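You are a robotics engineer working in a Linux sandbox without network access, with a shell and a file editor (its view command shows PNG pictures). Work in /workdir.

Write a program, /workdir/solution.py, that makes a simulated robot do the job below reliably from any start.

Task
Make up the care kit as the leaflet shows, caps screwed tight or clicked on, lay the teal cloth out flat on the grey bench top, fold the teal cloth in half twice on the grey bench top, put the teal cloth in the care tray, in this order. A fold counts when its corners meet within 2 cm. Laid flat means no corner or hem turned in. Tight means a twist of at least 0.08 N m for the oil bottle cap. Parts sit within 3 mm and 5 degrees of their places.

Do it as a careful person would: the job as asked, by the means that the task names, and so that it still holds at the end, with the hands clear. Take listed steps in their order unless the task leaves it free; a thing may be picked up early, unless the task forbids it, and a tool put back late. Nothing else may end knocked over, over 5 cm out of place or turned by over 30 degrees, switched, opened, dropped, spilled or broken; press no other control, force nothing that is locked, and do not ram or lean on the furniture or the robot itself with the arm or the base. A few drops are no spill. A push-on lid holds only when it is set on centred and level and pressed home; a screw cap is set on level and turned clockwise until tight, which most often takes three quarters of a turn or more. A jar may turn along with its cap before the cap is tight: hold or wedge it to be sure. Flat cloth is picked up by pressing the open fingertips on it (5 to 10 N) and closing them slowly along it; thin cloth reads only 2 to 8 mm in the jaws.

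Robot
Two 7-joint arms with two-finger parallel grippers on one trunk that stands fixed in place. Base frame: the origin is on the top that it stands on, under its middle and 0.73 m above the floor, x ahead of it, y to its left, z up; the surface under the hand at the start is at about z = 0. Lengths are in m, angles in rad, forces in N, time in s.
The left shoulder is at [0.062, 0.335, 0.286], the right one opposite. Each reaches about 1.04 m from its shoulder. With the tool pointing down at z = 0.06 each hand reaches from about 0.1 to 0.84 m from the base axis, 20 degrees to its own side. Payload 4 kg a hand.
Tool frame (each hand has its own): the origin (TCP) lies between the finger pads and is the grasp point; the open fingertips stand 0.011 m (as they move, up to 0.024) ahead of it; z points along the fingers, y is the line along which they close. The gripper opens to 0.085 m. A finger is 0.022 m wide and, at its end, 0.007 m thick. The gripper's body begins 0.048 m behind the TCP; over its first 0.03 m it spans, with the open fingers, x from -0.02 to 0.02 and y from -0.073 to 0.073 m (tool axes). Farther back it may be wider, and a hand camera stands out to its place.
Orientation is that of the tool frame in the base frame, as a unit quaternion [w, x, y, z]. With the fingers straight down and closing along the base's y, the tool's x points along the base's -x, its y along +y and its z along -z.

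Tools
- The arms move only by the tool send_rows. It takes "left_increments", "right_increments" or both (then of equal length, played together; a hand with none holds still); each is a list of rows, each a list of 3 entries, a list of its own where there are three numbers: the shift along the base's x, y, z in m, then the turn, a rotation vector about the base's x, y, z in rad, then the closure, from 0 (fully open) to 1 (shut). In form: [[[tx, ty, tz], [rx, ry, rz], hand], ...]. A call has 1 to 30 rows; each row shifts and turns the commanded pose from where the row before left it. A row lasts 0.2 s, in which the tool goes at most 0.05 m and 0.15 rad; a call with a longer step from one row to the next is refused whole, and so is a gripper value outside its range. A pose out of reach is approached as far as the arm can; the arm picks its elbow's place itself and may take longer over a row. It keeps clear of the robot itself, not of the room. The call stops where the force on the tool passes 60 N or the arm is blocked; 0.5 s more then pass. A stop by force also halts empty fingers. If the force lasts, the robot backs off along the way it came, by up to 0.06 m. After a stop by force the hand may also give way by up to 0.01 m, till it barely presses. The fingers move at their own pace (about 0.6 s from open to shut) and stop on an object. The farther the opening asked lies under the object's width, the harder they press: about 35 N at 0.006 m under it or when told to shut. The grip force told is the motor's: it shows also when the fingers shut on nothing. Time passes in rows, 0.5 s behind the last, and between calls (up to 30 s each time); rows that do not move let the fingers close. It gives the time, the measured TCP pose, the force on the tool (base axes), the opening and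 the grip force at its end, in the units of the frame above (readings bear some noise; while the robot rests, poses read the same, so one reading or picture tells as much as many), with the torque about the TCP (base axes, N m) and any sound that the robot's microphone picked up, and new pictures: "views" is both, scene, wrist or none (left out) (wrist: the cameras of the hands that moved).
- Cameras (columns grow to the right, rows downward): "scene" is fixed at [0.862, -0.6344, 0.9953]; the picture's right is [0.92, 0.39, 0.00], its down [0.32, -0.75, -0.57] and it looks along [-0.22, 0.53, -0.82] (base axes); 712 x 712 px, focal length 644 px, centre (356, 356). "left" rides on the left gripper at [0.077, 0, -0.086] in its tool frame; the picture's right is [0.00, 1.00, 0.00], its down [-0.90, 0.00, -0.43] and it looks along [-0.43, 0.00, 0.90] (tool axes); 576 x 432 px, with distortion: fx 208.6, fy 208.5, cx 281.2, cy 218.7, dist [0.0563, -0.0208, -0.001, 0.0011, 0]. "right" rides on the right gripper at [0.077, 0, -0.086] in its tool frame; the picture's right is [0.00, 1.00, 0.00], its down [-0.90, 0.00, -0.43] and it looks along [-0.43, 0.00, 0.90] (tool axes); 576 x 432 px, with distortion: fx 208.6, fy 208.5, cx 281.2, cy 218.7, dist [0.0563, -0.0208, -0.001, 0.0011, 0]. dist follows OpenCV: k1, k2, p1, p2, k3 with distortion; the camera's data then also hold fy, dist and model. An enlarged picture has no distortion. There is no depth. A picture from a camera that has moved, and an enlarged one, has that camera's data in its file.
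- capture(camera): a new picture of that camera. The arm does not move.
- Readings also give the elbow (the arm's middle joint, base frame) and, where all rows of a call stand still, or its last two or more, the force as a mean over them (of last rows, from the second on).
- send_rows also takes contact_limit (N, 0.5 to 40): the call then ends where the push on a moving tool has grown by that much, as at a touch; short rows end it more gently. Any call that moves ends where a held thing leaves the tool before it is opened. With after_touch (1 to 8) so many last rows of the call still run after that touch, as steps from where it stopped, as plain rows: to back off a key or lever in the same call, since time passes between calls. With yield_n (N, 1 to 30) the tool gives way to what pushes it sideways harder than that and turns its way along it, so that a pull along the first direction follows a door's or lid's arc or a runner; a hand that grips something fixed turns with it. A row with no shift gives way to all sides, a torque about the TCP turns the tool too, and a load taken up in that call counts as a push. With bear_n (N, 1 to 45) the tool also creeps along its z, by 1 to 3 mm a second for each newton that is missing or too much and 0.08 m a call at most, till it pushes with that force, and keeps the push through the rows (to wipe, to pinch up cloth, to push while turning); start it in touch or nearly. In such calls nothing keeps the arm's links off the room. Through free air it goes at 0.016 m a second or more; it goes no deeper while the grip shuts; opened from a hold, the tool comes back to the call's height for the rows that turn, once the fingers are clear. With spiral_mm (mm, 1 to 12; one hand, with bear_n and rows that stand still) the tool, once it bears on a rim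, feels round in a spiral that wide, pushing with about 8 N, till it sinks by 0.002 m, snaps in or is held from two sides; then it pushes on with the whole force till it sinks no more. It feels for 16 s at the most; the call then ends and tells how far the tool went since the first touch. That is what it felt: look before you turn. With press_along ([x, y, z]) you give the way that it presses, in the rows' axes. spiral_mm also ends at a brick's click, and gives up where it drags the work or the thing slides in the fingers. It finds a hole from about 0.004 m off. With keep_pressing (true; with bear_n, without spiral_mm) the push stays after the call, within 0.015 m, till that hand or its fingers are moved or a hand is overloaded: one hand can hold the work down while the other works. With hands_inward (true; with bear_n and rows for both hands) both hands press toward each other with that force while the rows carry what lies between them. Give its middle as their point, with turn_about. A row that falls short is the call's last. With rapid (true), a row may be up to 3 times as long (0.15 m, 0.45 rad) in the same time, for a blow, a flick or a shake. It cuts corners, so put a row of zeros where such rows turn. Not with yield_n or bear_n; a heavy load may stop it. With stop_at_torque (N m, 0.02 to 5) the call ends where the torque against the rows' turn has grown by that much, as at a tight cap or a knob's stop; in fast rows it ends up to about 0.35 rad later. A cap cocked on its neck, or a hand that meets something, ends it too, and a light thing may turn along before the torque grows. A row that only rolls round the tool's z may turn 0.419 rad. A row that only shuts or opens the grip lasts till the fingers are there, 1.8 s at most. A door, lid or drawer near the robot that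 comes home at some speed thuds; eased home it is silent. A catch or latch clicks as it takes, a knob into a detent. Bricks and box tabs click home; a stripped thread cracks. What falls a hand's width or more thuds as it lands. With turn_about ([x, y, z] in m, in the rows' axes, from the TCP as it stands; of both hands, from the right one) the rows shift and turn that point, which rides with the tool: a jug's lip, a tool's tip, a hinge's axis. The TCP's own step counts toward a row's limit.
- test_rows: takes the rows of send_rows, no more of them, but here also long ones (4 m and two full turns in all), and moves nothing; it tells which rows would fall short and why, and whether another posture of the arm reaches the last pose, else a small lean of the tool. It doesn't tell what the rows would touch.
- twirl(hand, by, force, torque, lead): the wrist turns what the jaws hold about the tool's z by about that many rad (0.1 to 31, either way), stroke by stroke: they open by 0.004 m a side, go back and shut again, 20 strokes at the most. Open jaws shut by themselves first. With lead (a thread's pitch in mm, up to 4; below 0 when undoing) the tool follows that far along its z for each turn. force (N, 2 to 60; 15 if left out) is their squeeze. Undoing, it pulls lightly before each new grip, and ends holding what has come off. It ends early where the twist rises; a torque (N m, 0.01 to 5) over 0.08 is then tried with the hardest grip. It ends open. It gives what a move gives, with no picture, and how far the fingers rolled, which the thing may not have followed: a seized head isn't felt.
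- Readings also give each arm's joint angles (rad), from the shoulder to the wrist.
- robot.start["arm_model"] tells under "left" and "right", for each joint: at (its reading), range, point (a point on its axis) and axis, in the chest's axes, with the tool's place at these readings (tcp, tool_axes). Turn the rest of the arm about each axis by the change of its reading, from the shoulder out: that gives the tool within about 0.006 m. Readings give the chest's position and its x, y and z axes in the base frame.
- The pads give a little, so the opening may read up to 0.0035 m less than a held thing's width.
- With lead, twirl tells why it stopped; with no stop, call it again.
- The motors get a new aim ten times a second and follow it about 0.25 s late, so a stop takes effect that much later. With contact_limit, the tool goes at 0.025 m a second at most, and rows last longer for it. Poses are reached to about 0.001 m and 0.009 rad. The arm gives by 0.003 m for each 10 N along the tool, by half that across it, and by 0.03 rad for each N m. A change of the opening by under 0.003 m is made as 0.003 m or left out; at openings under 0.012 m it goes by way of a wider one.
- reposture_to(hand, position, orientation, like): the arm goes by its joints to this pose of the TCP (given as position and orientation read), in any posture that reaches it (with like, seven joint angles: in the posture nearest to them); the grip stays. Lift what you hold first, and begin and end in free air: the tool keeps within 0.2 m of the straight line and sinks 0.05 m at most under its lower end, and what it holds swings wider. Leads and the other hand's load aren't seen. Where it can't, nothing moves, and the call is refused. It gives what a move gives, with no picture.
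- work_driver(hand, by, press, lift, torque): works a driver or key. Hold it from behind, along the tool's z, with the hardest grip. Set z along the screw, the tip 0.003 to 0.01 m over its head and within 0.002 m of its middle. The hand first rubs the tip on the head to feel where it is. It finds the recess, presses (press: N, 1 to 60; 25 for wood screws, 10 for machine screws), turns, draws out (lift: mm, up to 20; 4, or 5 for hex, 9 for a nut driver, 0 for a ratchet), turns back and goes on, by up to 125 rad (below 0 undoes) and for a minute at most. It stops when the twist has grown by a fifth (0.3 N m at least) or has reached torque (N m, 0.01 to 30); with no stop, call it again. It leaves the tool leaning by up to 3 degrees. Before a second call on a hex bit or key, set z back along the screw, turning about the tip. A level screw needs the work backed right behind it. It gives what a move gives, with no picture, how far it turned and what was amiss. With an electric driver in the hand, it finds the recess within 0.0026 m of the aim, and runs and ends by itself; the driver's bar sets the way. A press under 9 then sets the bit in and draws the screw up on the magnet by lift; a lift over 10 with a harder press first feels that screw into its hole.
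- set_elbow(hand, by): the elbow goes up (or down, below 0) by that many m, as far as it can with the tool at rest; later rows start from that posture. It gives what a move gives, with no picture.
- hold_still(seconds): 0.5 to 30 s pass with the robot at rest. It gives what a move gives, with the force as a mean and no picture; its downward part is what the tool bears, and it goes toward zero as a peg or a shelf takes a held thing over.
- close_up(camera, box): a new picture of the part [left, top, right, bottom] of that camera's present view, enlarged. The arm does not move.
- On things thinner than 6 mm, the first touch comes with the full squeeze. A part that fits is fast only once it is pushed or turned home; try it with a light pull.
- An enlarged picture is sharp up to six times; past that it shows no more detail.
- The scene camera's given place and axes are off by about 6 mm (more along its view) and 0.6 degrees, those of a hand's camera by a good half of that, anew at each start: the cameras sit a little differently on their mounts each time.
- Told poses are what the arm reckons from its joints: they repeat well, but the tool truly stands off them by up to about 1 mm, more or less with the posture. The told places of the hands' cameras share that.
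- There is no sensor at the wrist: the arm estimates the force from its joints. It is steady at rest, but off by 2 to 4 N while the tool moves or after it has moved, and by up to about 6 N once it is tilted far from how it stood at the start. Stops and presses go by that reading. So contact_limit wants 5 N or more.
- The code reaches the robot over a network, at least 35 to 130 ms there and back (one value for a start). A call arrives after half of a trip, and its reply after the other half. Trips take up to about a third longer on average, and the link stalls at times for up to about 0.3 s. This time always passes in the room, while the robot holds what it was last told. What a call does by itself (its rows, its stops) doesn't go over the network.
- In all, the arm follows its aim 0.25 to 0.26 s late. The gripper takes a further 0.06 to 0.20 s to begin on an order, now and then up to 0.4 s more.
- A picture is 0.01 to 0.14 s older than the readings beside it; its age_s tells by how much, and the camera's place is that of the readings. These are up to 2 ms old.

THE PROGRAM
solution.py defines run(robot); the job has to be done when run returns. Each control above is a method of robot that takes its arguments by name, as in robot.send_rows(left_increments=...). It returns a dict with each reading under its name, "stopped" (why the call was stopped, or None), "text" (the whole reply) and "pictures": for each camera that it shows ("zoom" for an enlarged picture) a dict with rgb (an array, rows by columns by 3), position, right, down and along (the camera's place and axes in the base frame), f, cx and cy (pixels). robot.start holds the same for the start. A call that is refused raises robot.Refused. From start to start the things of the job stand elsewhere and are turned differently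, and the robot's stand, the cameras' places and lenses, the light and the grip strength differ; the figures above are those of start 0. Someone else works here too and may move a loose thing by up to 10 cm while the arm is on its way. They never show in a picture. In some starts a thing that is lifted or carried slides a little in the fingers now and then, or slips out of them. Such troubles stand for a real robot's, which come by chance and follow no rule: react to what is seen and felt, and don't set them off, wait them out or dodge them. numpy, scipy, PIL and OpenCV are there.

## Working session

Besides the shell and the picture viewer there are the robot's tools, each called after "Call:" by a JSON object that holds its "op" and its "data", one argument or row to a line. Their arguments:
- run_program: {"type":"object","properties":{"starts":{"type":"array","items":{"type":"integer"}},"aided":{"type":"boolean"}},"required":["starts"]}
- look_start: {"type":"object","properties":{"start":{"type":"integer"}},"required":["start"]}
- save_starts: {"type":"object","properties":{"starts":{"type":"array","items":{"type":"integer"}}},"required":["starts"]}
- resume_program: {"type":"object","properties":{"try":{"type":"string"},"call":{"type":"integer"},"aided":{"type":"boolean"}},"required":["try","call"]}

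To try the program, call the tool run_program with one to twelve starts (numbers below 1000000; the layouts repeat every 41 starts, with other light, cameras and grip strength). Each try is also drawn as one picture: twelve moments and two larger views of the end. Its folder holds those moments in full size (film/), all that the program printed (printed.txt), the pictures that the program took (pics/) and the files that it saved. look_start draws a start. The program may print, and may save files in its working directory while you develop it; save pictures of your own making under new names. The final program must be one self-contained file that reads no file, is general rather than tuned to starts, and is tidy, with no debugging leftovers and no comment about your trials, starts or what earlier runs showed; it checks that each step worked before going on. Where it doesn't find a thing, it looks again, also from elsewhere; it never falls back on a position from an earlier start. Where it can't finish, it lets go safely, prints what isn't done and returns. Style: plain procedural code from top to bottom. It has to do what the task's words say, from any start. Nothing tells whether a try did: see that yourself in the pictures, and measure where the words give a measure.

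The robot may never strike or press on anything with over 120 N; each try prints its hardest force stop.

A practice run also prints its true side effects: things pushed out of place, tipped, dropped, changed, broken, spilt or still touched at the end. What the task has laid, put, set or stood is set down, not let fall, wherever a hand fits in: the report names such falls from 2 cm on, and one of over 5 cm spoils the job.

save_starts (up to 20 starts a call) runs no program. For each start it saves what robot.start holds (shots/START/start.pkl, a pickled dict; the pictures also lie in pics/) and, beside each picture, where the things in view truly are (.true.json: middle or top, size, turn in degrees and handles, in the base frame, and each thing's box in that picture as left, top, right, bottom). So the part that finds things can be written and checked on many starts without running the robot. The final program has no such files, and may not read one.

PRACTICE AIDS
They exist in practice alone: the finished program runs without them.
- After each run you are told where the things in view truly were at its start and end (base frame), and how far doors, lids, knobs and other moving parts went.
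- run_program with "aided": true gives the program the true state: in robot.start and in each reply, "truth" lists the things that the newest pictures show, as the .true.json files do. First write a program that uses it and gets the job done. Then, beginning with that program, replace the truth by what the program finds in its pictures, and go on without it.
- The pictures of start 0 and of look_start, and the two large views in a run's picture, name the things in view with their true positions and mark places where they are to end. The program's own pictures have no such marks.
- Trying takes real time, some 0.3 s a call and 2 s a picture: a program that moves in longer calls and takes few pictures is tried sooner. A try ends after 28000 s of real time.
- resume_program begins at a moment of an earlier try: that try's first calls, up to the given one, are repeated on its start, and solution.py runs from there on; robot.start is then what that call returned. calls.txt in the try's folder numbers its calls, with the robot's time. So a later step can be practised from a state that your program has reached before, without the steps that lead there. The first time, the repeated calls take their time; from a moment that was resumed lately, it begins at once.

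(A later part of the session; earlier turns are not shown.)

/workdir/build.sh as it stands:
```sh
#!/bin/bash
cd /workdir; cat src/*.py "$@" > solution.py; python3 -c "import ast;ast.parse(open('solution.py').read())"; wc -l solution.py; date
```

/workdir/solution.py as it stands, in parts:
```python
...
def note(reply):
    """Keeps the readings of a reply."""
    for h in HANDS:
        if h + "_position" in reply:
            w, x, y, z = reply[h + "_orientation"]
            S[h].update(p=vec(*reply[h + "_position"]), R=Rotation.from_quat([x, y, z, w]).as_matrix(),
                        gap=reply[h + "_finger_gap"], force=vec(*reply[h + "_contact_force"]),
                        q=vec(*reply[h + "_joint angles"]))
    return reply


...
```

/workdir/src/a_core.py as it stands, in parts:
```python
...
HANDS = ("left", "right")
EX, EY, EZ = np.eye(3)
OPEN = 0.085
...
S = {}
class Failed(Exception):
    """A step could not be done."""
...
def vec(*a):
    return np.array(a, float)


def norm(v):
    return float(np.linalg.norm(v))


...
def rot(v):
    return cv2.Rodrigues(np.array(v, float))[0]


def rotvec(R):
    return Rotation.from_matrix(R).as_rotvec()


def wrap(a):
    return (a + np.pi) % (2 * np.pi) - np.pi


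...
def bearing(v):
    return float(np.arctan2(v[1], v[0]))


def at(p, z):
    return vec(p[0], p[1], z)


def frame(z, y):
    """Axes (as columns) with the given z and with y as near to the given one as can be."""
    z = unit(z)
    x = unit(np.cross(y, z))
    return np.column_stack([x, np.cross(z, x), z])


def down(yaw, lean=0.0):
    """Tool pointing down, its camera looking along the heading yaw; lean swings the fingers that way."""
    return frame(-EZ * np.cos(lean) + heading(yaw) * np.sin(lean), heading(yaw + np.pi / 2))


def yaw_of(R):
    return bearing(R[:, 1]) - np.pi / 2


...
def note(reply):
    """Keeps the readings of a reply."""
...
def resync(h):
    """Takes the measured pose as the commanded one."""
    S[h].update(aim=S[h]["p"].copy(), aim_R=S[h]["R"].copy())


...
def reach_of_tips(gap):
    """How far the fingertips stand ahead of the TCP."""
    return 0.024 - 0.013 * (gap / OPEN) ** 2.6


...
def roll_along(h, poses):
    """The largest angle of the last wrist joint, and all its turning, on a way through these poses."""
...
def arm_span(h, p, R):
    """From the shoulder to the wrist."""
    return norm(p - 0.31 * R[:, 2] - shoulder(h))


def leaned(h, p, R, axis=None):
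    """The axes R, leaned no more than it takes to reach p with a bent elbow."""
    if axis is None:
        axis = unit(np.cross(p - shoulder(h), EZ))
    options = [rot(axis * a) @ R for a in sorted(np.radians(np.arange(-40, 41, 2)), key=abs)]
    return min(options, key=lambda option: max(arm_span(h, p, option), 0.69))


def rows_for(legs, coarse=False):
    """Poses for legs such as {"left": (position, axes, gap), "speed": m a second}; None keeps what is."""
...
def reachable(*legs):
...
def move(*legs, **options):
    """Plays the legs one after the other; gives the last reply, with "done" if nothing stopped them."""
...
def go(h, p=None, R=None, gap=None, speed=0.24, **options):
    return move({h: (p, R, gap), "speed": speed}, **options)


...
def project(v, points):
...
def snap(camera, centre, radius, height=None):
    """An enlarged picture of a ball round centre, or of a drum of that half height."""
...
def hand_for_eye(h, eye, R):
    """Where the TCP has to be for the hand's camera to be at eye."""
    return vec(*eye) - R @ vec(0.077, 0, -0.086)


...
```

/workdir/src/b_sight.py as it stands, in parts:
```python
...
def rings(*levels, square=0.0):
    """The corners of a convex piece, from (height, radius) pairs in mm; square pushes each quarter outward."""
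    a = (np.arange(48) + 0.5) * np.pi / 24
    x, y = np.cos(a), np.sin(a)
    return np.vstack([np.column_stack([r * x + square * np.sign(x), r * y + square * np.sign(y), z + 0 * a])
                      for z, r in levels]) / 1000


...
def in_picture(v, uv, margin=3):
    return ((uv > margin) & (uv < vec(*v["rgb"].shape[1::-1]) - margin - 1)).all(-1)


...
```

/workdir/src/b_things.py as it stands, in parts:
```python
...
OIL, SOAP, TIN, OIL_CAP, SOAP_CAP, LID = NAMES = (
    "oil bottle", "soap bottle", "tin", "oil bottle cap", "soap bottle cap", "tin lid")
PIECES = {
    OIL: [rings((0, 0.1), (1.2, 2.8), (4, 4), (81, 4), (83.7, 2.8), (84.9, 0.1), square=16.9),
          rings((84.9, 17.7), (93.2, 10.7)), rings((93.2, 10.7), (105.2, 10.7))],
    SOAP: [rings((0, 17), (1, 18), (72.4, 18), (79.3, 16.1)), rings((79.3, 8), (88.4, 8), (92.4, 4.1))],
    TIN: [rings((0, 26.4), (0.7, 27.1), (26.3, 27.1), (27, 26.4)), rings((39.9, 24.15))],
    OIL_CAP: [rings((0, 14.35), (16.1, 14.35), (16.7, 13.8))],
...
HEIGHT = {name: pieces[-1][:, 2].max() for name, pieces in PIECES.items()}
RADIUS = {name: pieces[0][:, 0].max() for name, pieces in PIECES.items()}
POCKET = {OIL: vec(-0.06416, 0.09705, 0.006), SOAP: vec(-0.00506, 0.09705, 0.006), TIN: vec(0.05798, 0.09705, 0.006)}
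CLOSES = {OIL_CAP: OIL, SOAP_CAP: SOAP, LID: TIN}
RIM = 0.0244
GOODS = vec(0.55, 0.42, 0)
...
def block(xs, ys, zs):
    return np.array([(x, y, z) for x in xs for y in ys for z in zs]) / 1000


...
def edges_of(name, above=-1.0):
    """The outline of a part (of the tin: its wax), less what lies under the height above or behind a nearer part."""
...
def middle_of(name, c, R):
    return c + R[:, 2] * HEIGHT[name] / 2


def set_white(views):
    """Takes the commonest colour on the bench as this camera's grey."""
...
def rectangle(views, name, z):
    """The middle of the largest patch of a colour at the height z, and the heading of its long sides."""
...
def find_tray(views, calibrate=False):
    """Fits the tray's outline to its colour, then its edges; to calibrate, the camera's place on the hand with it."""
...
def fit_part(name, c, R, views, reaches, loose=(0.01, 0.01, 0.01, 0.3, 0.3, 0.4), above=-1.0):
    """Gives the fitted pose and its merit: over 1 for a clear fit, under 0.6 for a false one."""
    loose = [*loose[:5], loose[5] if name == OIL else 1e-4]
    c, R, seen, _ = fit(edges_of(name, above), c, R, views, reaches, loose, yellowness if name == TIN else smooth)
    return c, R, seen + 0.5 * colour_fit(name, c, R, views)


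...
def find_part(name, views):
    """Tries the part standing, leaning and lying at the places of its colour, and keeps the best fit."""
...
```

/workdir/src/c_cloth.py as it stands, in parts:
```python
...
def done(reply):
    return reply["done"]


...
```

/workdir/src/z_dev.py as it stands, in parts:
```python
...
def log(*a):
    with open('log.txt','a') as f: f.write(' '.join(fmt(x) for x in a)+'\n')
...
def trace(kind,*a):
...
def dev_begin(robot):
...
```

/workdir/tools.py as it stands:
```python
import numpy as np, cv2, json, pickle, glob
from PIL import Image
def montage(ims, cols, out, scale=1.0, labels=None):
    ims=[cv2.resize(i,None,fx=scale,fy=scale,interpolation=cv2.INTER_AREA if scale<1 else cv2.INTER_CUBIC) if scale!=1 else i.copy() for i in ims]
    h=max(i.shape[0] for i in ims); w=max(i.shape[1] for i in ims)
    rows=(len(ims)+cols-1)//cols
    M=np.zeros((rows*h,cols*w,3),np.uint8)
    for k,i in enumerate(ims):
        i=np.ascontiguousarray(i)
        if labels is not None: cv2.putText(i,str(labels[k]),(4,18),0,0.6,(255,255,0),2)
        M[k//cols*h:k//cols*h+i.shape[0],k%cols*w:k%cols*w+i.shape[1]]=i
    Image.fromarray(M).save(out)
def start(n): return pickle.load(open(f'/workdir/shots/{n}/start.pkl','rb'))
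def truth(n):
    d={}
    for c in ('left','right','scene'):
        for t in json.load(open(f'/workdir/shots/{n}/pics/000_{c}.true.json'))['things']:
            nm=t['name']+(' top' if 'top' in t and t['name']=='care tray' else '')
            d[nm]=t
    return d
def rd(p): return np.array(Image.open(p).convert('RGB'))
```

```bash
cd /workdir && sed -i 's/rings((39.9, 24.15))/rings((40.2, 24))/' src/b_things.py && cat > src/bb_kit.py <<'E'


# ---------------------------------------------------------------- keeping clear

LOW = {OIL: 0.056, SOAP: 0.046, TIN: 0.0205, OIL_CAP: 0.003, SOAP_CAP: 0.004, LID: 0.0025}
BITE_OF = {OIL: 0.012, SOAP: 0.012, TIN: 0.007, OIL_CAP: 0.007, SOAP_CAP: 0.007, LID: 0.006}
SUNK = {OIL_CAP: 0.013, SOAP_CAP: 0.013, LID: 0.012}


def hand_points(gap):
    """Points on the fingers, the gripper's body, its camera and the wrist, in the tool's frame."""
    tip, half = reach_of_tips(gap), gap / 2
    fingers = [(x, s * (half + y), tip - back)
               for back, wide, thick in ((0, 0.011, 0.007), (0.012, 0.011, 0.012), (0.024, 0.011, 0.014), (0.036, 0.014, 0.024),
                                         (0.048, 0.02, 0.034))
               for x in (-wide, 0, wide) for y in (0, thick) for s in (-1, 1)]
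    body = [(x, y, z) for x in (-0.02, 0.02) for y in np.linspace(-0.073, 0.073, 9) for z in (-0.048, -0.075)]
    camera = block((55, 80, 102), (-17, 17), (-73, -110)), block((50, 78), (-48, -16, 16, 48), (-130, -170))
    wrist = rings((-80, 43), (-130, 47), (-190, 48), (-250, 48), (-320, 60))[::4]
    return np.vstack([fingers, body, *camera, wrist])


def off_box(points, c, R, low, high):
    q = (points - c) @ R
    out = np.maximum(vec(*low) - q, q - vec(*high))
    return np.linalg.norm(np.maximum(out, 0), axis=-1) + np.minimum(out.max(-1), 0)


def room(points, but=()):
    """The least distance from these points to anything that stands on the bench or beside it."""
    level = np.eye(3)
    boxes = [(0 * EZ, level, (0, 0.4, 0), (0.367, 0.77, 0.062)), (0 * EZ, level, (0, 0.42, 0), (0.345, 0.75, 0.13)),
             (vec(0.358, 0, 0), rot(-0.63 * EY), (-0.1, -0.11, 0), (0, 0.38, 0.34)),
             (0 * EZ, level, (0.69, 0.65, 0.28), (0.9, 0.9, 0.34))]
    if "board" in S and "board" not in but:
        boxes.append((*S["board"], (-0.125, -0.065, 0), (0.125, 0.065, 0.008)))
    if "tray" not in but:
        boxes += [(*S["tray"], low / 1000, high / 1000) for low, high in (
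            (vec(-99, 59, 0), vec(99, 135, 24.4)), (vec(-99, -135, 0), vec(99, 59, 6)), (vec(-99, -135, 0), vec(-93, 59, 30)),
            (vec(93, -135, 0), vec(99, 59, 30)), (vec(-99, -135, 0), vec(99, -129, 30)))]
    gaps = [off_box(points, *box).min() for box in boxes] + [points[..., 2].min() + 0.004 * ("bench" in but)]
    for name, (c, R) in S["things"].items():
        if name not in but:
            q, r = (points - c) @ R, RADIUS[name]
            if name != OIL:
                q = np.stack([np.hypot(q[..., 0], q[..., 1]), 0 * q[..., 0], q[..., 2]], -1)
            gaps.append(off_box(q, 0 * EZ, level, (-r, -r, 0), (r, r, HEIGHT[name])).min())
    return min(gaps)


def strain(h, p, R):
    """0 for a pose that is easy to reach, 1 at the edge of the reach."""
    span = arm_span(h, p, R)
    return max(0, (span - 0.66) / 0.055, (0.36 - span) / 0.07) ** 2


def travel(p, R, gap=None, load=None, h="left"):
    """Goes up, across and down to a pose, no higher than it takes to pass clear. load: the part in the hand."""
    start, points = S[h]["aim"], hand_points(max(S[h]["gap"], gap or 0))
    if load:
        points = np.vstack([points, S["grip"][0] + np.vstack(PIECES[load])[::3] @ S["grip"][1].T])
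    for z in np.arange(min(start[2], p[2]), 0.33, 0.012):
        top = at(p, max(z, p[2]))
        legs = [{h: (at(start, max(z, start[2])),), "speed": 0.15}, {h: (top, leaned(h, top, R) if z > p[2] else R, gap)}]
        skip = len(rows_for(legs[:1])[h]) - 1
        swept = np.array([p1 + points @ R1.T for p1, R1, _ in rows_for([legs[0], dict(legs[1], speed=0.07)])[h][skip:]])
        if room(swept, [load]) > 0.011:
            break
    return done(move(*legs, {h: (p, R), "speed": 0.18}))


# ---------------------------------------------------------------- looking for the parts

def look_round(h, centre, stations, radius):
    """Pictures of a spot from places round it, taken in the order that suits the wrist."""
    if abs(wrap(yaw_of(S[h]["R"]) - stations[-1][2])) < abs(wrap(yaw_of(S[h]["R"]) - stations[0][2])):
        stations = stations[::-1]
    views = []
    go(h, at(S[h]["p"], max(S[h]["p"][2], 0.22)))
    for x, y, yaw in stations:
        p = hand_for_eye(h, centre + vec(x, y, 0.4), down(yaw))
        go(h, p, leaned(h, p, down(yaw)))
        views.append(snap(h, centre, radius, 0.0))
    return views


def survey(wanted, calibrate=False):
    """Finds the tray, the board and the loose parts anew; looks again from elsewhere while a wanted one is missing."""
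    stations = ((-0.08, 0, 0), (-0.02, 0.13, -np.pi / 2), (0.05, 0, -np.pi), (-0.02, -0.15, -1.5 * np.pi))
    for shift in (vec(0, 0, 0), vec(0.01, 0.08, 0), vec(0, -0.16, 0)):
        views = look_round("left", GOODS + shift, stations, 0.28)
        if calibrate:
            set_white(views)
        S["things"] = {name: pose for name, pose in S["things"].items() if name in S["placed"]}
        if not find_tray(views, calibrate):
            continue
        calibrate = False
        S["things"] = {name: seat_of(name) for name in S["placed"]}
        board = rectangle(views, "board", 0.008)
        if board:
            S["board"] = board[0], rot(EZ * board[1])
        for name in (OIL, TIN, LID, OIL_CAP, SOAP_CAP, SOAP):
            if name not in S["placed"]:
                find_part(name, views)
        S["views"] = views
        if all(name in S["things"] for name in wanted):
            return
    raise Failed("the tray was not found" if calibrate else "not found: " + ", ".join(n for n in wanted if n not in S["things"]))


def seat_of(name):
    """The pose of a part in its place."""
    c, R = S["tray"]
    base = CLOSES.get(name, name)
    return c + R @ POCKET[base] + EZ * (HEIGHT[base] - SUNK[name] if name in CLOSES else 0), R


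def follow(name):
    """Looks whether a loose part is still where it was, and takes its place anew from close by."""
    c, R = S["things"][name]
    v = snap("left", middle_of(name, c, R), 0.5 * np.hypot(HEIGHT[name], 2 * RADIUS[name]) + 0.012)
    upright = R[2, 2] > 0.9999
    loose = (0.004, 0.004, 1e-4, 1e-3, 1e-3, 0.1) if upright else (0.001, 0.001, 0.001, 0.01, 0.01, 0.02)
    c1, R1, merit = fit_part(name, c, R, [v], (0.004, 0.003, 0.002, 0.001, 0.001), loose)
    trace("FOLLOW", name, merit, 1000 * (c1 - c), np.degrees(rotvec(R1 @ R.T)))
    S["things"][name] = c1, R1
    return merit > 0.7


def follow_tray(v):
    c, R, seen, _ = fit(tray_edges, *S["tray"], [v], (0.004, 0.003, 0.002, 0.001, 0.0005), (0.005, 0.005, 0.0005, 1e-4, 1e-4, 0.03))
    trace("TRAY", seen, 1000 * (c - S["tray"][0]), np.degrees(rotvec(R @ S["tray"][1].T)[2]))
    if seen > 0.55:
        S["tray"] = c, rot(EZ * bearing(R[:, 0]))
        S["things"].update({name: seat_of(name) for name in S["placed"]})
    return seen > 0.55


# ---------------------------------------------------------------- making up the kit

def grasp_on(name, side, lean, short):
    """The tool's pose in a part's own frame."""
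    R = down(side, lean)
    hold = LOW[name] + BITE_OF[name] * np.cos(lean) + 0.011 * abs(np.sin(lean))
    return hold * EZ - (reach_of_tips(2 * RADIUS[name]) - BITE_OF[name] + short) * R[:, 2], R


def tool_for(c, R):
    """The tool's pose that brings the part in the hand to the pose c, R."""
    axes = R @ S["grip"][1].T
    return c - axes @ S["grip"][0], axes


def ways_to_set(name, grasp, seat):
    """The part's axes on its seat, with the cost of each for the hand."""
    points, ways = grasp[0] + hand_points(2 * RADIUS[name] + 0.008) @ grasp[1].T, []
    for yaw in np.arange(0, 2 * np.pi, np.pi / 2 if name == OIL else np.pi / 12):
        R = seat[1] @ rot(EZ * yaw)
        p, axes = seat[0] + R @ grasp[0], R @ grasp[1]
        clear = room(seat[0] + points @ R.T, (name, "tray", CLOSES.get(name)))
        cost = 3 * strain("left", p + 0.035 * EZ, axes) + 300 * max(0, 0.012 - clear) + 0.5 * (axes[:, 1] @ seat[1][:, 0]) ** 2
        most, turns = roll_along("left", [(p, axes)])
        ways.append((cost + 0.06 * turns[0] + 2 * max(0, most - 2.6), R))
    return sorted(ways, key=lambda way: way[0])


def plan_grasp(name):
    """The grasp and opening that suit both taking the part and setting it down."""
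    c, R = S["things"][name]
    width, plans = 2 * RADIUS[name], []
    tilt_axis = bearing(np.cross(R[2], EZ))
    sides = np.arange(4) * np.pi / 2 if name == OIL else tilt_axis + np.arange(24) * np.pi / 12
    for lean in np.radians([0, 12, -12, 24, -24, 36, -36, 48, -48]):
        later = ways_to_set(name, grasp_on(name, 0, lean, 0), seat_of(name))[0][0]
        for side in sides:
            axes = R @ down(side, lean)
            tilt = np.arccos(-axes[2, 2])
            if tilt > 0.96:
                continue
            for short, slack in ((0, 0.02), (0, 0.009), (0.003, 0.02), (0.003, 0.009)):
                grasp = grasp_on(name, side, lean, short)
                p = c + R @ grasp[0]
                points = p + np.vstack([hand_points(width + slack), hand_points(width)[:60]]) @ axes.T
                clear = min(room(points, (name, "bench", "board")), room(points - 0.04 * axes[:, 2], [name]),
                            room(points, [name]) + 0.004)
                if clear > 0.001:
                    most, turns = roll_along("left", [(p, axes)])
                    cost = later + 1.5 * lean ** 2 + 0.3 * abs(lean) + 0.7 * tilt ** 2 + 0.7 * axes[2, 1] ** 2 + 150 * short
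                    cost += 3 * strain("left", p - 0.06 * axes[:, 2], axes) + 500 * max(0, 0.006 - clear) + 20 * max(0, 0.02 - clear)
                    plans.append((cost + 20 * (0.02 - slack) + 0.06 * turns[0] + 2 * max(0, most - 2.6), grasp, width + slack, lean))
                if clear > 0.005:
                    break
    for cost, grasp, gap, lean in sorted(plans, key=lambda plan: plan[0])[:8]:
        p, axes = c + R @ grasp[0], R @ grasp[1]
        if reachable({"left": (p - 0.06 * axes[:, 2], axes)}, {"left": (p,)}):
            trace("PLAN", name, cost, np.degrees(lean), gap, axes[:, 2], np.degrees(yaw_of(axes)))
            return grasp, gap
    raise Failed("there is no way to take the " + name)


def holding(name):
    return abs(S["left"]["gap"] - 2 * RADIUS[name] + 0.002) < 0.005


def take(name):
    grasp, gap = plan_grasp(name)
    depth = (np.vstack(PIECES[name]) - grasp[0]) @ -grasp[1][:, 2]
    for back in (depth.max() + 0.085, depth.max() + 0.04, 0):
        c, R = S["things"][name]
        axes = R @ grasp[1]
        p = c + R @ grasp[0] - back * axes[:, 2]
        if back > depth.max() + 0.05:
            arrived = travel(p, leaned("left", p, axes), gap)
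        else:
            arrived = done(go("left", p, axes, speed=0.15 if back else 0.1))
        if not arrived or (back and not follow(name)):
            go("left", S["left"]["p"] - 0.05 * S["left"]["R"][:, 2])
            return False
    go("left", gap=0.0)
    trace("GRIP", name, S["left"]["gap"], S["left"]["force"])
    if not holding(name):
        move({"left": (None, None, gap)}, {"left": (p - (depth.max() + 0.04) * axes[:, 2],), "speed": 0.12})
        return False
    p, axes = S["left"]["p"], S["left"]["R"]
    own = frame(axes.T @ R[:, 2] * (1, 0, 1), EY)
    hold = axes.T @ (c + R[:, 2] * (LOW[name] + BITE_OF[name]) - p) * (1, 0, 1)
    S["grip"] = hold - own[:, 2] * (LOW[name] + BITE_OF[name]), own
    del S["things"][name]
    return True


def in_hand():
    return S["left"]["p"] + S["left"]["R"] @ S["grip"][0], S["left"]["R"] @ S["grip"][1]


def check_grip(name):
    """Looks how the part sits in the fingers."""
    c, R = in_hand()
    v = snap("left", middle_of(name, c, R), 0.5 * np.hypot(HEIGHT[name], 2 * RADIUS[name]) + 0.004)
    c1, R1, merit = fit_part(name, c, R, [v], (0.004, 0.003, 0.002, 0.001, 0.0005), (0.005, 0.001, 0.005, 0.005, 0.1, 0.005))
    trace("INHAND", name, merit, 1000 * R.T @ (c1 - c), np.degrees(rotvec(R.T @ R1)))
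    c2, R2, merit = fit_part(name, c, R, [v], (0.004, 0.003, 0.002, 0.001, 0.0005), (0.005, 0.001, 1e-5, 1e-5, 1e-5, 0.005))
    trace("INHAND2", name, merit, 1000 * R.T @ (c2 - c), np.degrees(rotvec(R.T @ R2)))
    trace("img", "hand", drawn(v, name, c1, R1))
    S["grip"] = S["left"]["R"].T @ (c2 - S["left"]["p"]), S["left"]["R"].T @ R2


def steer(c, R, **options):
    """Brings the part in the hand to a pose, making up for what the arm falls short by."""
    p, axes = tool_for(c, R)
    left = S["left"]
    return go("left", left["aim"] + p - left["p"], axes @ left["R"].T @ left["aim_R"], speed=0.1, **options)


def set_in(name):
    """Carries the part in the hand to its place and lowers it till it bears."""
    grasp = -S["grip"][1].T @ S["grip"][0], S["grip"][1].T
    own = S["tray"][1].T @ ways_to_set(name, grasp, seat_of(name))[0][1]
    depth = SUNK.get(name, RIM - 0.006)

    def above(height):
        return seat_of(name)[0] + EZ * (depth + height), S["tray"][1] @ own

    if not travel(*tool_for(*above(0.014)), load=name) or not holding(name):
        return False
    check_grip(name)
    S["things"][name] = in_hand()
    v = snap("left", at(seat_of(name)[0], RIM), 0.11, 0.0)
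    if not follow_tray(v):
        return False
    del S["things"][name]
    for height in (0.004, 0.003):
        steer(*above(height))
        trace("AIM", 1000 * (in_hand()[0] - above(height)[0]), np.degrees(rotvec(in_hand()[1] @ above(0)[1].T)))
    snap("scene", at(seat_of(name)[0], seat_of(name)[0][2] + 0.02), 0.06)
    reply = go("left", S["left"]["aim"] - EZ * (depth + 0.006), contact_limit=8)
    trace("DEPTH", name, 1000 * (in_hand()[0] - seat_of(name)[0]), reply["stopped"])
    if name not in CLOSES and in_hand()[0][2] > seat_of(name)[0][2] + 0.006:
        reply = move({"left": (), "rows": 2}, bear_n=12, spiral_mm=3, press_along=[0, 0, -1])
        trace("DEPTH", name, 1000 * (in_hand()[0] - seat_of(name)[0]), reply["stopped"])
    if name in (SOAP_CAP, LID):
        for force in (15, 30):
            reply = move({"left": (), "rows": 8}, bear_n=force, press_along=[0, 0, -1])
            trace("DEPTH", name, 1000 * (in_hand()[0] - seat_of(name)[0]), reply["stopped"])
    if name == OIL_CAP:
        reply = note(S["robot"].twirl(hand="left", by=12, force=20, torque=0.14, lead=3))
        resync("left")
        trace("TWIRL", reply["text"].split("chest axes")[1][60:], S["left"]["p"])
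    go("left", gap=2 * RADIUS[name] + 0.01)
    go("left", S["left"]["p"] - 0.075 * S["left"]["R"][:, 2], speed=0.15)
    S["placed"].append(name)
    S["things"][name] = seat_of(name)
    snap("left", middle_of(name, *seat_of(name)), 0.06)
    return True


def ready_arms():
    move({h: (at(S[h]["p"], 0.33), None, OPEN) for h in HANDS}, {"right": (vec(0.45, -0.22, 0.33), down(-np.pi / 2))})
    if abs(S["left"]["q"][0] - 0.5) > 0.8 or S["left"]["q"][6] > 0:
        x, y, z, w = Rotation.from_matrix(down(-np.pi)).as_quat()
        note(S["robot"].reposture_to(hand="left", position=[0.5, 0.42, 0.33], orientation=[w, x, y, z],
                                     like=[0.4, 0.4, 0.5, 1.5, -0.2, 1.3, 0.3]))
        resync("left")


def make_kit():
    S.update(things={}, placed=[])
    ready_arms()
    survey(NAMES, calibrate=True)
    for name in NAMES:
        for attempt in range(2):
            if take(name) and set_in(name):
                break
            survey([name])
E
cat >> src/z_dev.py <<'E'
def drawn(v,name,c,R):
    img=v['rgb'].copy(); P,n=edges_of(name)(c,R,v)
    for u in project(v,c+P@R.T):
        if in_picture(v,u): img[int(round(u[1])),int(round(u[0]))]=(0,255,0)
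    return img
E
cat > exp/k2.py <<'E'
def run(robot):
    dev_begin(robot)
    try: make_kit()
    except Failed as e: log('FAILED',e)
E
./build.sh exp/k2.py; cat mock.py | head -60
```

```text
1303 solution.py
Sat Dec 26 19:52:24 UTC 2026
import sys,os,pickle,glob,numpy as np,runpy
from scipy.spatial.transform import Rotation as Ro
from tools import *
class Mock:
    class Refused(Exception): pass
    def __init__(s,n,pics):
        s.start=start(n); s.r={k:v for k,v in s.start.items() if k not in('pictures','arm_model')}; s.pics=pics; s.k=0; s.r['text']='chest axes\n'
    def send_rows(s,left_increments=None,right_increments=None,**o):
        for h,rows in (('left',left_increments),('right',right_increments)):
            if not rows: continue
            assert len(rows)<=30
            p=np.array(s.r[h+'_position']); w,x,y,z=s.r[h+'_orientation']; R=Ro.from_quat([x,y,z,w])
            for t,r,g in rows:
                assert np.linalg.norm(t)<=0.0501*(3 if o.get('rapid') else 1) and np.linalg.norm(r)<=0.1501*3,(t,r)
                p=p+t; R=Ro.from_rotvec(r)*R
            x,y,z,w=R.as_quat(); s.r[h+'_position']=p.tolist(); s.r[h+'_orientation']=[w,x,y,z]; s.r[h+'_finger_gap']=max(0.0019,0.085*(1-g))
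        s.r['clock']+=1; s.r['stopped']=None
        return dict(s.r)
    def capture(s,camera): return dict(s.r)
    def test_rows(s,**o): return {'text':'every row is in reach','stopped':None}
    def close_up(s,camera,box):
        f=s.pics[s.k%len(s.pics)]; s.k+=camera!='scene'; v=pickle.load(open(f,'rb'))
        pic=dict(rgb=rd(f[:-3]+'png'),position=v['told_p'],right=v['told_R'][:,0],down=v['told_R'][:,1],along=v['told_R'][:,2],f=v['f'],cx=v['cx'],cy=v['cy'])
        return dict(s.r,pictures={'zoom':pic})
if __name__=='__main__':
    pics=[os.path.abspath(f) for f in sys.argv[1:]]
    os.makedirs('tmp/mock',exist_ok=True); os.system('rm -f tmp/mock/*'); os.chdir('tmp/mock')
    runpy.run_path('/workdir/solution.py')['run'](Mock(9,pics))
```

```bash
cd /workdir && cat > mockk.py <<'E'
import sys,os,time
from mock import *
s=int(sys.argv[1]); pics=[os.path.abspath(f'runs/014_start{s}/v{k:03d}.pkl') for k in range(1,5)]
os.makedirs('tmp/mock',exist_ok=True); os.system('rm -f tmp/mock/*'); os.chdir('tmp/mock')
G={}; exec(compile(open('/workdir/solution.py').read(),'solution.py','exec'),G); S=G['S']
class M(Mock):
    def twirl(s,**k): return dict(s.r,text='chest axes'+' '*70)
    def reposture_to(s,hand,position,orientation,like): s.r[hand+'_position']=position; s.r[hand+'_orientation']=orientation; s.r[hand+'_joint angles']=like; return dict(s.r)
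    def hold_still(s,seconds): return dict(s.r)
def keep(f):
    def g(*a):
        old=dict(S['things']),S['tray'],S.get('grip'); G[f+'_'](*a); S['things'],S['tray'],S['grip']=old; return True
    G[f+'_']=G[f]; G[f]=g
for f in ('follow','follow_tray','check_grip'): keep(f)
G['holding']=lambda n: True
t=time.time(); G['run'](M(s,pics)); print(time.time()-t)
E
for s in 7 1 8 29; do python3 mockk.py $s; grep "PLAN\|FAIL" tmp/mock/log.txt; done
```

```text
8.466691017150879
PLAN oil bottle 0.2543 -12.0 0.0618 [-0.2081, 0.0011, -0.9781] -0.2319
PLAN soap bottle 0.0028 0.0 0.0559 [-0.0, -0.0, -1.0] -93.1454
PLAN tin 0.6471 -24.0 0.0741 [0.1351, 0.1113, -0.9846] -162.9748
PLAN oil bottle cap 0.426 0.0 0.0486 [-0.0, -0.0, -1.0] -264.5021
PLAN soap bottle cap 0.2937 0.0 0.0459 [-0.0, 0.0, -1.0] 64.8743
PLAN tin lid 0.2752 0.0 0.0743 [-0.0, 0.0, -1.0] -84.1533
8.77574896812439
PLAN oil bottle 1.732 -48.0 0.0618 [0.0325, -0.0103, -0.9994] 0.4167
PLAN soap bottle 0.1 0.0 0.0559 [0.0, 0.0001, -1.0] -92.3202
PLAN tin 0.0039 0.0 0.0741 [0.0001, 0.0001, -1.0] -173.0982
PLAN oil bottle cap 0.8796 -24.0 0.0486 [0.0001, 0.02, -0.9998] 89.6849
PLAN soap bottle cap 0.241 0.0 0.0459 [0.0, -0.0, -1.0] 4.5238
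PLAN tin lid 0.309 0.0 0.0743 [-0.0, 0.0, -1.0] -17.6689
3.9362285137176514
PLAN oil bottle 0.0619 0.0 0.0618 [-0.0001, 0.0003, -1.0] 89.9767
FAILED there is no way to take the soap bottle
9.088839530944824
PLAN oil bottle 1.0392 -36.0 0.0618 [0.0617, -0.0011, -0.9981] 0.0604
PLAN soap bottle 0.0067 0.0 0.0559 [-0.0001, 0.0001, -1.0] 1.4076
PLAN tin 0.1594 0.0 0.0741 [0.0001, 0.0001, -1.0] 4.9739
PLAN oil bottle cap 0.4503 0.0 0.0486 [0.0198, -0.4015, -0.9156] -87.174
PLAN soap bottle cap 7.1854 48.0 0.0459 [-0.001, -0.6434, -0.7655] 89.9121
PLAN tin lid 0.3838 12.0 0.0743 [0.0001, 0.0402, -0.9992] 89.8729
```

```bash
cd /workdir && sed -i 's/1.5 \* lean \*\* 2 + 0.3 \* abs(lean)/1.0 * lean ** 2 + 1.2 * abs(lean)/' src/bb_kit.py && cat >> src/z_dev.py <<'E'
TN={OIL:'worktop oil bottle',SOAP:'wood soap bottle',TIN:'beeswax tin',OIL_CAP:'oil bottle cap',SOAP_CAP:'soap bottle cap',LID:'beeswax tin lid'}
E
cat > exp/k2.py <<'E'
def run(robot):
    dev_begin(robot)
    try: make_kit()
    except Failed as e: log('FAILED',e)
    for k,t in TRUTH.items():
        if k in TN.values() or k=='care tray': log('END',t)
E
./build.sh exp/k2.py; python3 mockk.py 7; grep "PLAN\|FAIL" tmp/mock/log.txt
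```

```text
1306 solution.py
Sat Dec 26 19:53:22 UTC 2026
8.286834716796875
PLAN oil bottle 0.2778 0.0 0.0618 [-0.0002, 0.0002, -1.0] -0.2319
PLAN soap bottle 0.0028 0.0 0.0559 [-0.0, -0.0, -1.0] -93.1454
PLAN tin 0.9364 -24.0 0.0741 [0.1351, 0.1113, -0.9846] -162.9748
PLAN oil bottle cap 0.426 0.0 0.0486 [-0.0, -0.0, -1.0] -264.5021
PLAN soap bottle cap 0.2937 0.0 0.0459 [-0.0, 0.0, -1.0] 64.8743
PLAN tin lid 0.2752 0.0 0.0743 [-0.0, 0.0, -1.0] -84.1533
```

Call:
{"op": "run_program", "data": {
  "starts": [7,13,18,1],
  "aided": true
}}

```text
start 7: the program ran to its end; ended at 177 s after 120 calls; force stops 0; side effects: none; picture: runs/015_start7/film.png
truly, at the start (base frame, m): care tray middle [0.522, 0.293, 0.015], turned 90.0 degrees; beeswax tin middle [0.696, 0.457, 0.026], turned -31.0 degrees; wood soap bottle middle [0.56, 0.464, 0.054], turned 90.0 degrees; worktop oil bottle middle [0.476, 0.464, 0.061], turned 90.0 degrees; oil bottle cap middle [0.476, 0.538, 0.017], turned 90.0 degrees; soap bottle cap middle [0.536, 0.602, 0.01], turned 90.0 degrees; beeswax tin lid middle [0.624, 0.617, 0.007], turned 33.0 degrees; teal cloth middle [0.499, 0.015, 0.018], its own corners [[0.541, -0.095, 0.001], [0.521, 0.005, 0.002], [0.387, 0.109, 0.001], [0.567, 0.026, 0.01]], 23% lying open; grey bench top top [0.34, 0.113, 0.0], turned 90.0 degrees; care tray top [0.557, 0.293, 0.006], turned 90.0 degrees; worktop care leaflet middle [0.26, 0.112, 0.133], turned 90.0 degrees; care goods board middle [0.56, 0.5, 0.004], turned 90.0 degrees; laser bracket middle [0.76, 0.723, 0.311], slid to -0.0 (shut 0.0, open 0.16); beige shorts middle [0.217, 0.555, 0.037], its own corners (two of the hem, then the upper outer ends) [[0.226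, 0.606, 0.005], [0.107, 0.599, 0.005], [0.094, 0.49, 0.009], [0.244, 0.465, 0.007]], the middle of its top edge [0.139, 0.536, 0.005], 19% lying open; clothes tub middle [0.205, 0.561, 0.03], turned -180.0 degrees; blue quick clamp release tab middle [0.507, 0.941, 0.163], slid to -0.0 (shut 0.0, open 0.004)
truly, at the end (base frame, m): care tray middle [0.521, 0.295, 0.015], turned 89.0 degrees; beeswax tin middle [0.426, 0.354, 0.026], turned -107.0 degrees; wood soap bottle middle [0.425, 0.291, 0.052], turned 91.0 degrees; worktop oil bottle middle [0.423, 0.232, 0.059], turned 178.0 degrees; oil bottle cap middle [0.423, 0.232, 0.107], turned 130.0 degrees; soap bottle cap middle [0.425, 0.291, 0.095], turned 55.0 degrees; beeswax tin lid middle [0.426, 0.354, 0.043], turned 33.0 degrees; teal cloth middle [0.499, 0.015, 0.018], its own corners [[0.541, -0.095, 0.001], [0.521, 0.005, 0.002], [0.387, 0.109, 0.001], [0.567, 0.026, 0.01]], 23% lying open; grey bench top top [0.34, 0.113, 0.0], turned 90.0 degrees; care tray top [0.556, 0.294, 0.006], turned 89.0 degrees; care goods board middle [0.56, 0.5, 0.004], turned 90.0 degrees; worktop care leaflet middle [0.26, 0.112, 0.133], turned 90.0 degrees; beige shorts middle [0.217, 0.555, 0.037], its own corners (two of the hem, then the upper outer ends) [[0.226, 0.606, 0.005], [0.107, 0.599, 0.005], [0.094, 0.49, 0.009], [0.244, 0.465, 0.007]], the middle of its top edge [0.139, 0.536, 0.005], 19% lying open; clothes tub middle [0.205, 0.561, 0.03], turned -180.0 degrees
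truly, parts that move: laser bracket slides from 0 (shut) to 160 (open) mm: -0 at the start, -0 to -0 on the way, -0 at the end; blue quick clamp release tab slides from 0 (shut) to 4 (open) mm: -0 at the start, -0 to -0 on the way, -0 at the end; laser pole crank turns from 0 (shut) to 2880 (open) degrees: -0 at the start, -0 to -0 on the way, -0 at the end; blue quick clamp sliding jaw slides from 0 (shut) to 120 (open) mm: 70 at the start, 70 to 70 on the way, 70 at the end

start 13: the program ran to its end; ended at 193 s after 121 calls; force stops 0; side effects: none; picture: runs/015_start13/film.png
truly, at the start (base frame, m): care tray middle [0.547, 0.239, 0.015], turned -6.0 degrees; beeswax tin middle [0.655, 0.446, 0.028], turned -129.0 degrees; wood soap bottle middle [0.538, 0.443, 0.054], turned -13.0 degrees; worktop oil bottle middle [0.475, 0.48, 0.061], turned 153.0 degrees; oil bottle cap middle [0.467, 0.572, 0.014], turned -67.0 degrees; soap bottle cap middle [0.545, 0.548, 0.018], turned -145.0 degrees; beeswax tin lid middle [0.613, 0.582, 0.011], turned -4.0 degrees; teal cloth middle [0.588, 0.032, 0.022], its own corners [[0.641, -0.058, 0.001], [0.612, 0.039, 0.001], [0.487, 0.11, 0.001], [0.633, 0.023, 0.045]], 16% lying open; grey bench top top [0.34, 0.113, 0.0], turned 90.0 degrees; care tray top [0.543, 0.204, 0.006], turned -6.0 degrees; worktop care leaflet middle [0.26, 0.112, 0.133], turned 90.0 degrees; care goods board middle [0.56, 0.5, 0.004], turned 90.0 degrees; laser bracket middle [0.76, 0.723, 0.311], slid to -0.0 (shut 0.0, open 0.16); beige shorts middle [0.217, 0.555, 0.037], its own corners (two of the hem, then the upper outer ends) [[0.226, 0.606, 0.005], [0.107, 0.599, 0.005], [0.094, 0.49, 0.009],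 [0.244, 0.465, 0.007]], the middle of its top edge [0.139, 0.536, 0.005], 19% lying open; clothes tub middle [0.205, 0.561, 0.03], turned -180.0 degrees
truly, at the end (base frame, m): care tray middle [0.549, 0.241, 0.015], turned -6.0 degrees; beeswax tin middle [0.618, 0.331, 0.026], turned -126.0 degrees; wood soap bottle middle [0.555, 0.338, 0.052], turned -40.0 degrees; worktop oil bottle middle [0.496, 0.344, 0.059], turned 173.0 degrees; oil bottle cap middle [0.496, 0.344, 0.107], turned 44.0 degrees; soap bottle cap middle [0.555, 0.338, 0.095], turned -176.0 degrees; beeswax tin lid middle [0.618, 0.331, 0.043], turned 73.0 degrees; teal cloth middle [0.588, 0.032, 0.022], its own corners [[0.641, -0.058, 0.001], [0.612, 0.039, 0.001], [0.486, 0.108, 0.001], [0.632, 0.023, 0.045]], 16% lying open; grey bench top top [0.34, 0.113, 0.0], turned 90.0 degrees; care tray top [0.545, 0.206, 0.006], turned -6.0 degrees; care goods board middle [0.56, 0.5, 0.004], turned 90.0 degrees; worktop care leaflet middle [0.26, 0.112, 0.133], turned 90.0 degrees
truly, parts that move: laser bracket slides from 0 (shut) to 160 (open) mm: -0 at the start, -0 to -0 on the way, -0 at the end; laser pole crank turns from 0 (shut) to 2880 (open) degrees: -0 at the start, -0 to -0 on the way, -0 at the end; blue quick clamp release tab slides from 0 (shut) to 4 (open) mm: -0 at the start, -0 to -0 on the way, -0 at the end; blue quick clamp sliding jaw slides from 0 (shut) to 120 (open) mm: 70 at the start, 70 to 70 on the way, 70 at the end

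start 18: the program ran to its end; ended at 199 s after 118 calls; force stops 0; side effects: care soap cap is still touched; picture: runs/015_start18/film.png
truly, at the start (base frame, m): care tray middle [0.558, 0.297, 0.015], turned 85.0 degrees; beeswax tin middle [0.644, 0.468, 0.028], turned 90.0 degrees; wood soap bottle middle [0.56, 0.464, 0.054], turned 90.0 degrees; worktop oil bottle middle [0.476, 0.464, 0.061], turned 90.0 degrees; oil bottle cap middle [0.431, 0.571, 0.013], turned -20.0 degrees; soap bottle cap middle [0.509, 0.607, 0.01], turned 30.0 degrees; beeswax tin lid middle [0.615, 0.536, 0.015], turned 90.0 degrees; teal cloth middle [0.493, -0.006, 0.017], its own corners [[0.53, -0.121, 0.004], [0.524, -0.017, 0.001], [0.397, 0.052, 0.001], [0.462, -0.047, 0.011]], 23% lying open; grey bench top top [0.34, 0.112, 0.0], turned 90.0 degrees; care tray top [0.592, 0.295, 0.006], turned 85.0 degrees; pilot drill battery release button middle [0.272, 0.941, 0.191], slid to -0.0 (shut 0.0, open 0.004); cabinet screwdriver battery release button middle [0.14, 0.931, 0.191], slid to -0.0 (shut 0.0, open 0.004); pilot drill middle [0.269, 1.009, 0.288], turned 2.0 degrees; pilot drill battery middle [0.27, 1.0, 0.176], turned 2.0 degrees; blue quick clamp middle [0.495, 0.934, 0.163], turned 90.0 degrees; cabinet screwdriver battery middle [0.14, 0.99, 0.176], turned 0.0 degrees
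truly, at the end (base frame, m): care tray middle [0.555, 0.291, 0.015], turned 81.0 degrees; beeswax tin middle [0.468, 0.362, 0.026], turned 77.0 degrees; wood soap bottle middle [0.459, 0.301, 0.052], turned 92.0 degrees; worktop oil bottle middle [0.449, 0.242, 0.059], turned -9.0 degrees; oil bottle cap middle [0.449, 0.242, 0.11], turned -64.0 degrees; soap bottle cap middle [0.547, 0.261, 0.296], turned 3.0 degrees; beeswax tin lid middle [0.615, 0.536, 0.015], turned 90.0 degrees; teal cloth middle [0.493, -0.006, 0.017], its own corners [[0.53, -0.121, 0.004], [0.524, -0.017, 0.001], [0.397, 0.052, 0.001], [0.462, -0.047, 0.011]], 23% lying open; grey bench top top [0.34, 0.112, 0.0], turned 90.0 degrees; care tray top [0.589, 0.285, 0.006], turned 81.0 degrees; worktop care leaflet middle [0.26, 0.112, 0.133], turned 90.0 degrees; care goods board middle [0.56, 0.5, 0.004], turned 90.0 degrees
truly, parts that move: pilot drill battery release button slides from 0 (shut) to 4 (open) mm: -0 at the start, -0 to -0 on the way, -0 at the end; cabinet screwdriver battery release button slides from 0 (shut) to 4 (open) mm: -0 at the start, -0 to -0 on the way, -0 at the end; laser bracket slides from 0 (shut) to 160 (open) mm: -0 at the start, -0 to -0 on the way, -0 at the end; laser pole crank turns from 0 (shut) to 2880 (open) degrees: -0 at the start, -0 to -0 on the way, -0 at the end; blue quick clamp release tab slides from 0 (shut) to 4 (open) mm: -0 at the start, -0 to -0 on the way, -0 at the end; blue quick clamp sliding jaw slides from 0 (shut) to 120 (open) mm: 70 at the start, 70 to 70 on the way, 70 at the end

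start 1: the program ran to its end; ended at 132 s after 122 calls; force stops 0; side effects: none; picture: runs/015_start1/film.png
truly, at the start (base frame, m): care tray middle [0.51, 0.302, 0.015], turned 3.0 degrees; beeswax tin middle [0.644, 0.518, 0.028], turned 90.0 degrees; wood soap bottle middle [0.543, 0.498, 0.054], turned 166.0 degrees; worktop oil bottle middle [0.402, 0.519, 0.05], turned -90.0 degrees; oil bottle cap middle [0.49, 0.476, 0.014], turned 15.0 degrees; soap bottle cap middle [0.587, 0.57, 0.018], turned -74.0 degrees; beeswax tin lid middle [0.566, 0.67, 0.007], turned 134.0 degrees; teal cloth middle [0.559, 0.095, 0.02], its own corners [[0.616, 0.002, 0.002], [0.604, 0.099, 0.007], [0.438, 0.151, 0.004], [0.611, 0.097, 0.008]], 17% lying open; grey bench top top [0.34, 0.162, 0.0], turned 90.0 degrees; care tray top [0.511, 0.267, 0.006], turned 3.0 degrees; worktop care leaflet middle [0.26, 0.162, 0.133], turned 90.0 degrees; beige shorts middle [0.217, 0.605, 0.037], its own corners (two of the hem, then the upper outer ends) [[0.226, 0.656, 0.005], [0.107, 0.649, 0.005], [0.094, 0.54, 0.009], [0.243, 0.515, 0.007]], the middle of its top edge [0.139, 0.586, 0.005], 19% lying open; care goods board middle [0.56, 0.55, 0.004], turned 90.0 degrees; clothes tub middle [0.204, 0.611, 0.03], turned 180.0 degrees
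truly, at the end (base frame, m): care tray middle [0.51, 0.3, 0.015], turned 3.0 degrees; beeswax tin middle [0.563, 0.4, 0.026], turned 97.0 degrees; wood soap bottle middle [0.5, 0.397, 0.052], turned 162.0 degrees; worktop oil bottle middle [0.44, 0.394, 0.059], turned -87.0 degrees; oil bottle cap middle [0.44, 0.394, 0.112], turned -85.0 degrees; soap bottle cap middle [0.5, 0.397, 0.095], turned -67.0 degrees; beeswax tin lid middle [0.563, 0.4, 0.043], turned 141.0 degrees; teal cloth middle [0.559, 0.095, 0.02], its own corners [[0.616, 0.002, 0.002], [0.604, 0.099, 0.007], [0.439, 0.15, 0.003], [0.611, 0.097, 0.007]], 17% lying open; grey bench top top [0.34, 0.162, 0.0], turned 90.0 degrees; care tray top [0.512, 0.265, 0.006], turned 3.0 degrees; care goods board middle [0.56, 0.55, 0.004], turned 90.0 degrees; worktop care leaflet middle [0.26, 0.162, 0.133], turned 90.0 degrees; beige shorts middle [0.217, 0.605, 0.037], its own corners (two of the hem, then the upper outer ends) [[0.226, 0.656, 0.005], [0.106, 0.649, 0.005], [0.093, 0.54, 0.009], [0.243, 0.515, 0.007]], the middle of its top edge [0.139, 0.587, 0.005], 19% lying open; clothes tub middle [0.204, 0.611, 0.03], turned 180.0 degrees
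truly, parts that move: laser bracket slides from 0 (shut) to 160 (open) mm: -0 at the start, -0 to -0 on the way, -0 at the end; laser pole crank turns from 0 (shut) to 2880 (open) degrees: -0 at the start, -0 to -0 on the way, -0 at the end; blue quick clamp release tab slides from 0 (shut) to 4 (open) mm: -0 at the start, -0 to -0 on the way, -0 at the end; blue quick clamp sliding jaw slides from 0 (shut) to 120 (open) mm: 70 at the start, 70 to 70 on the way, 70 at the end
```

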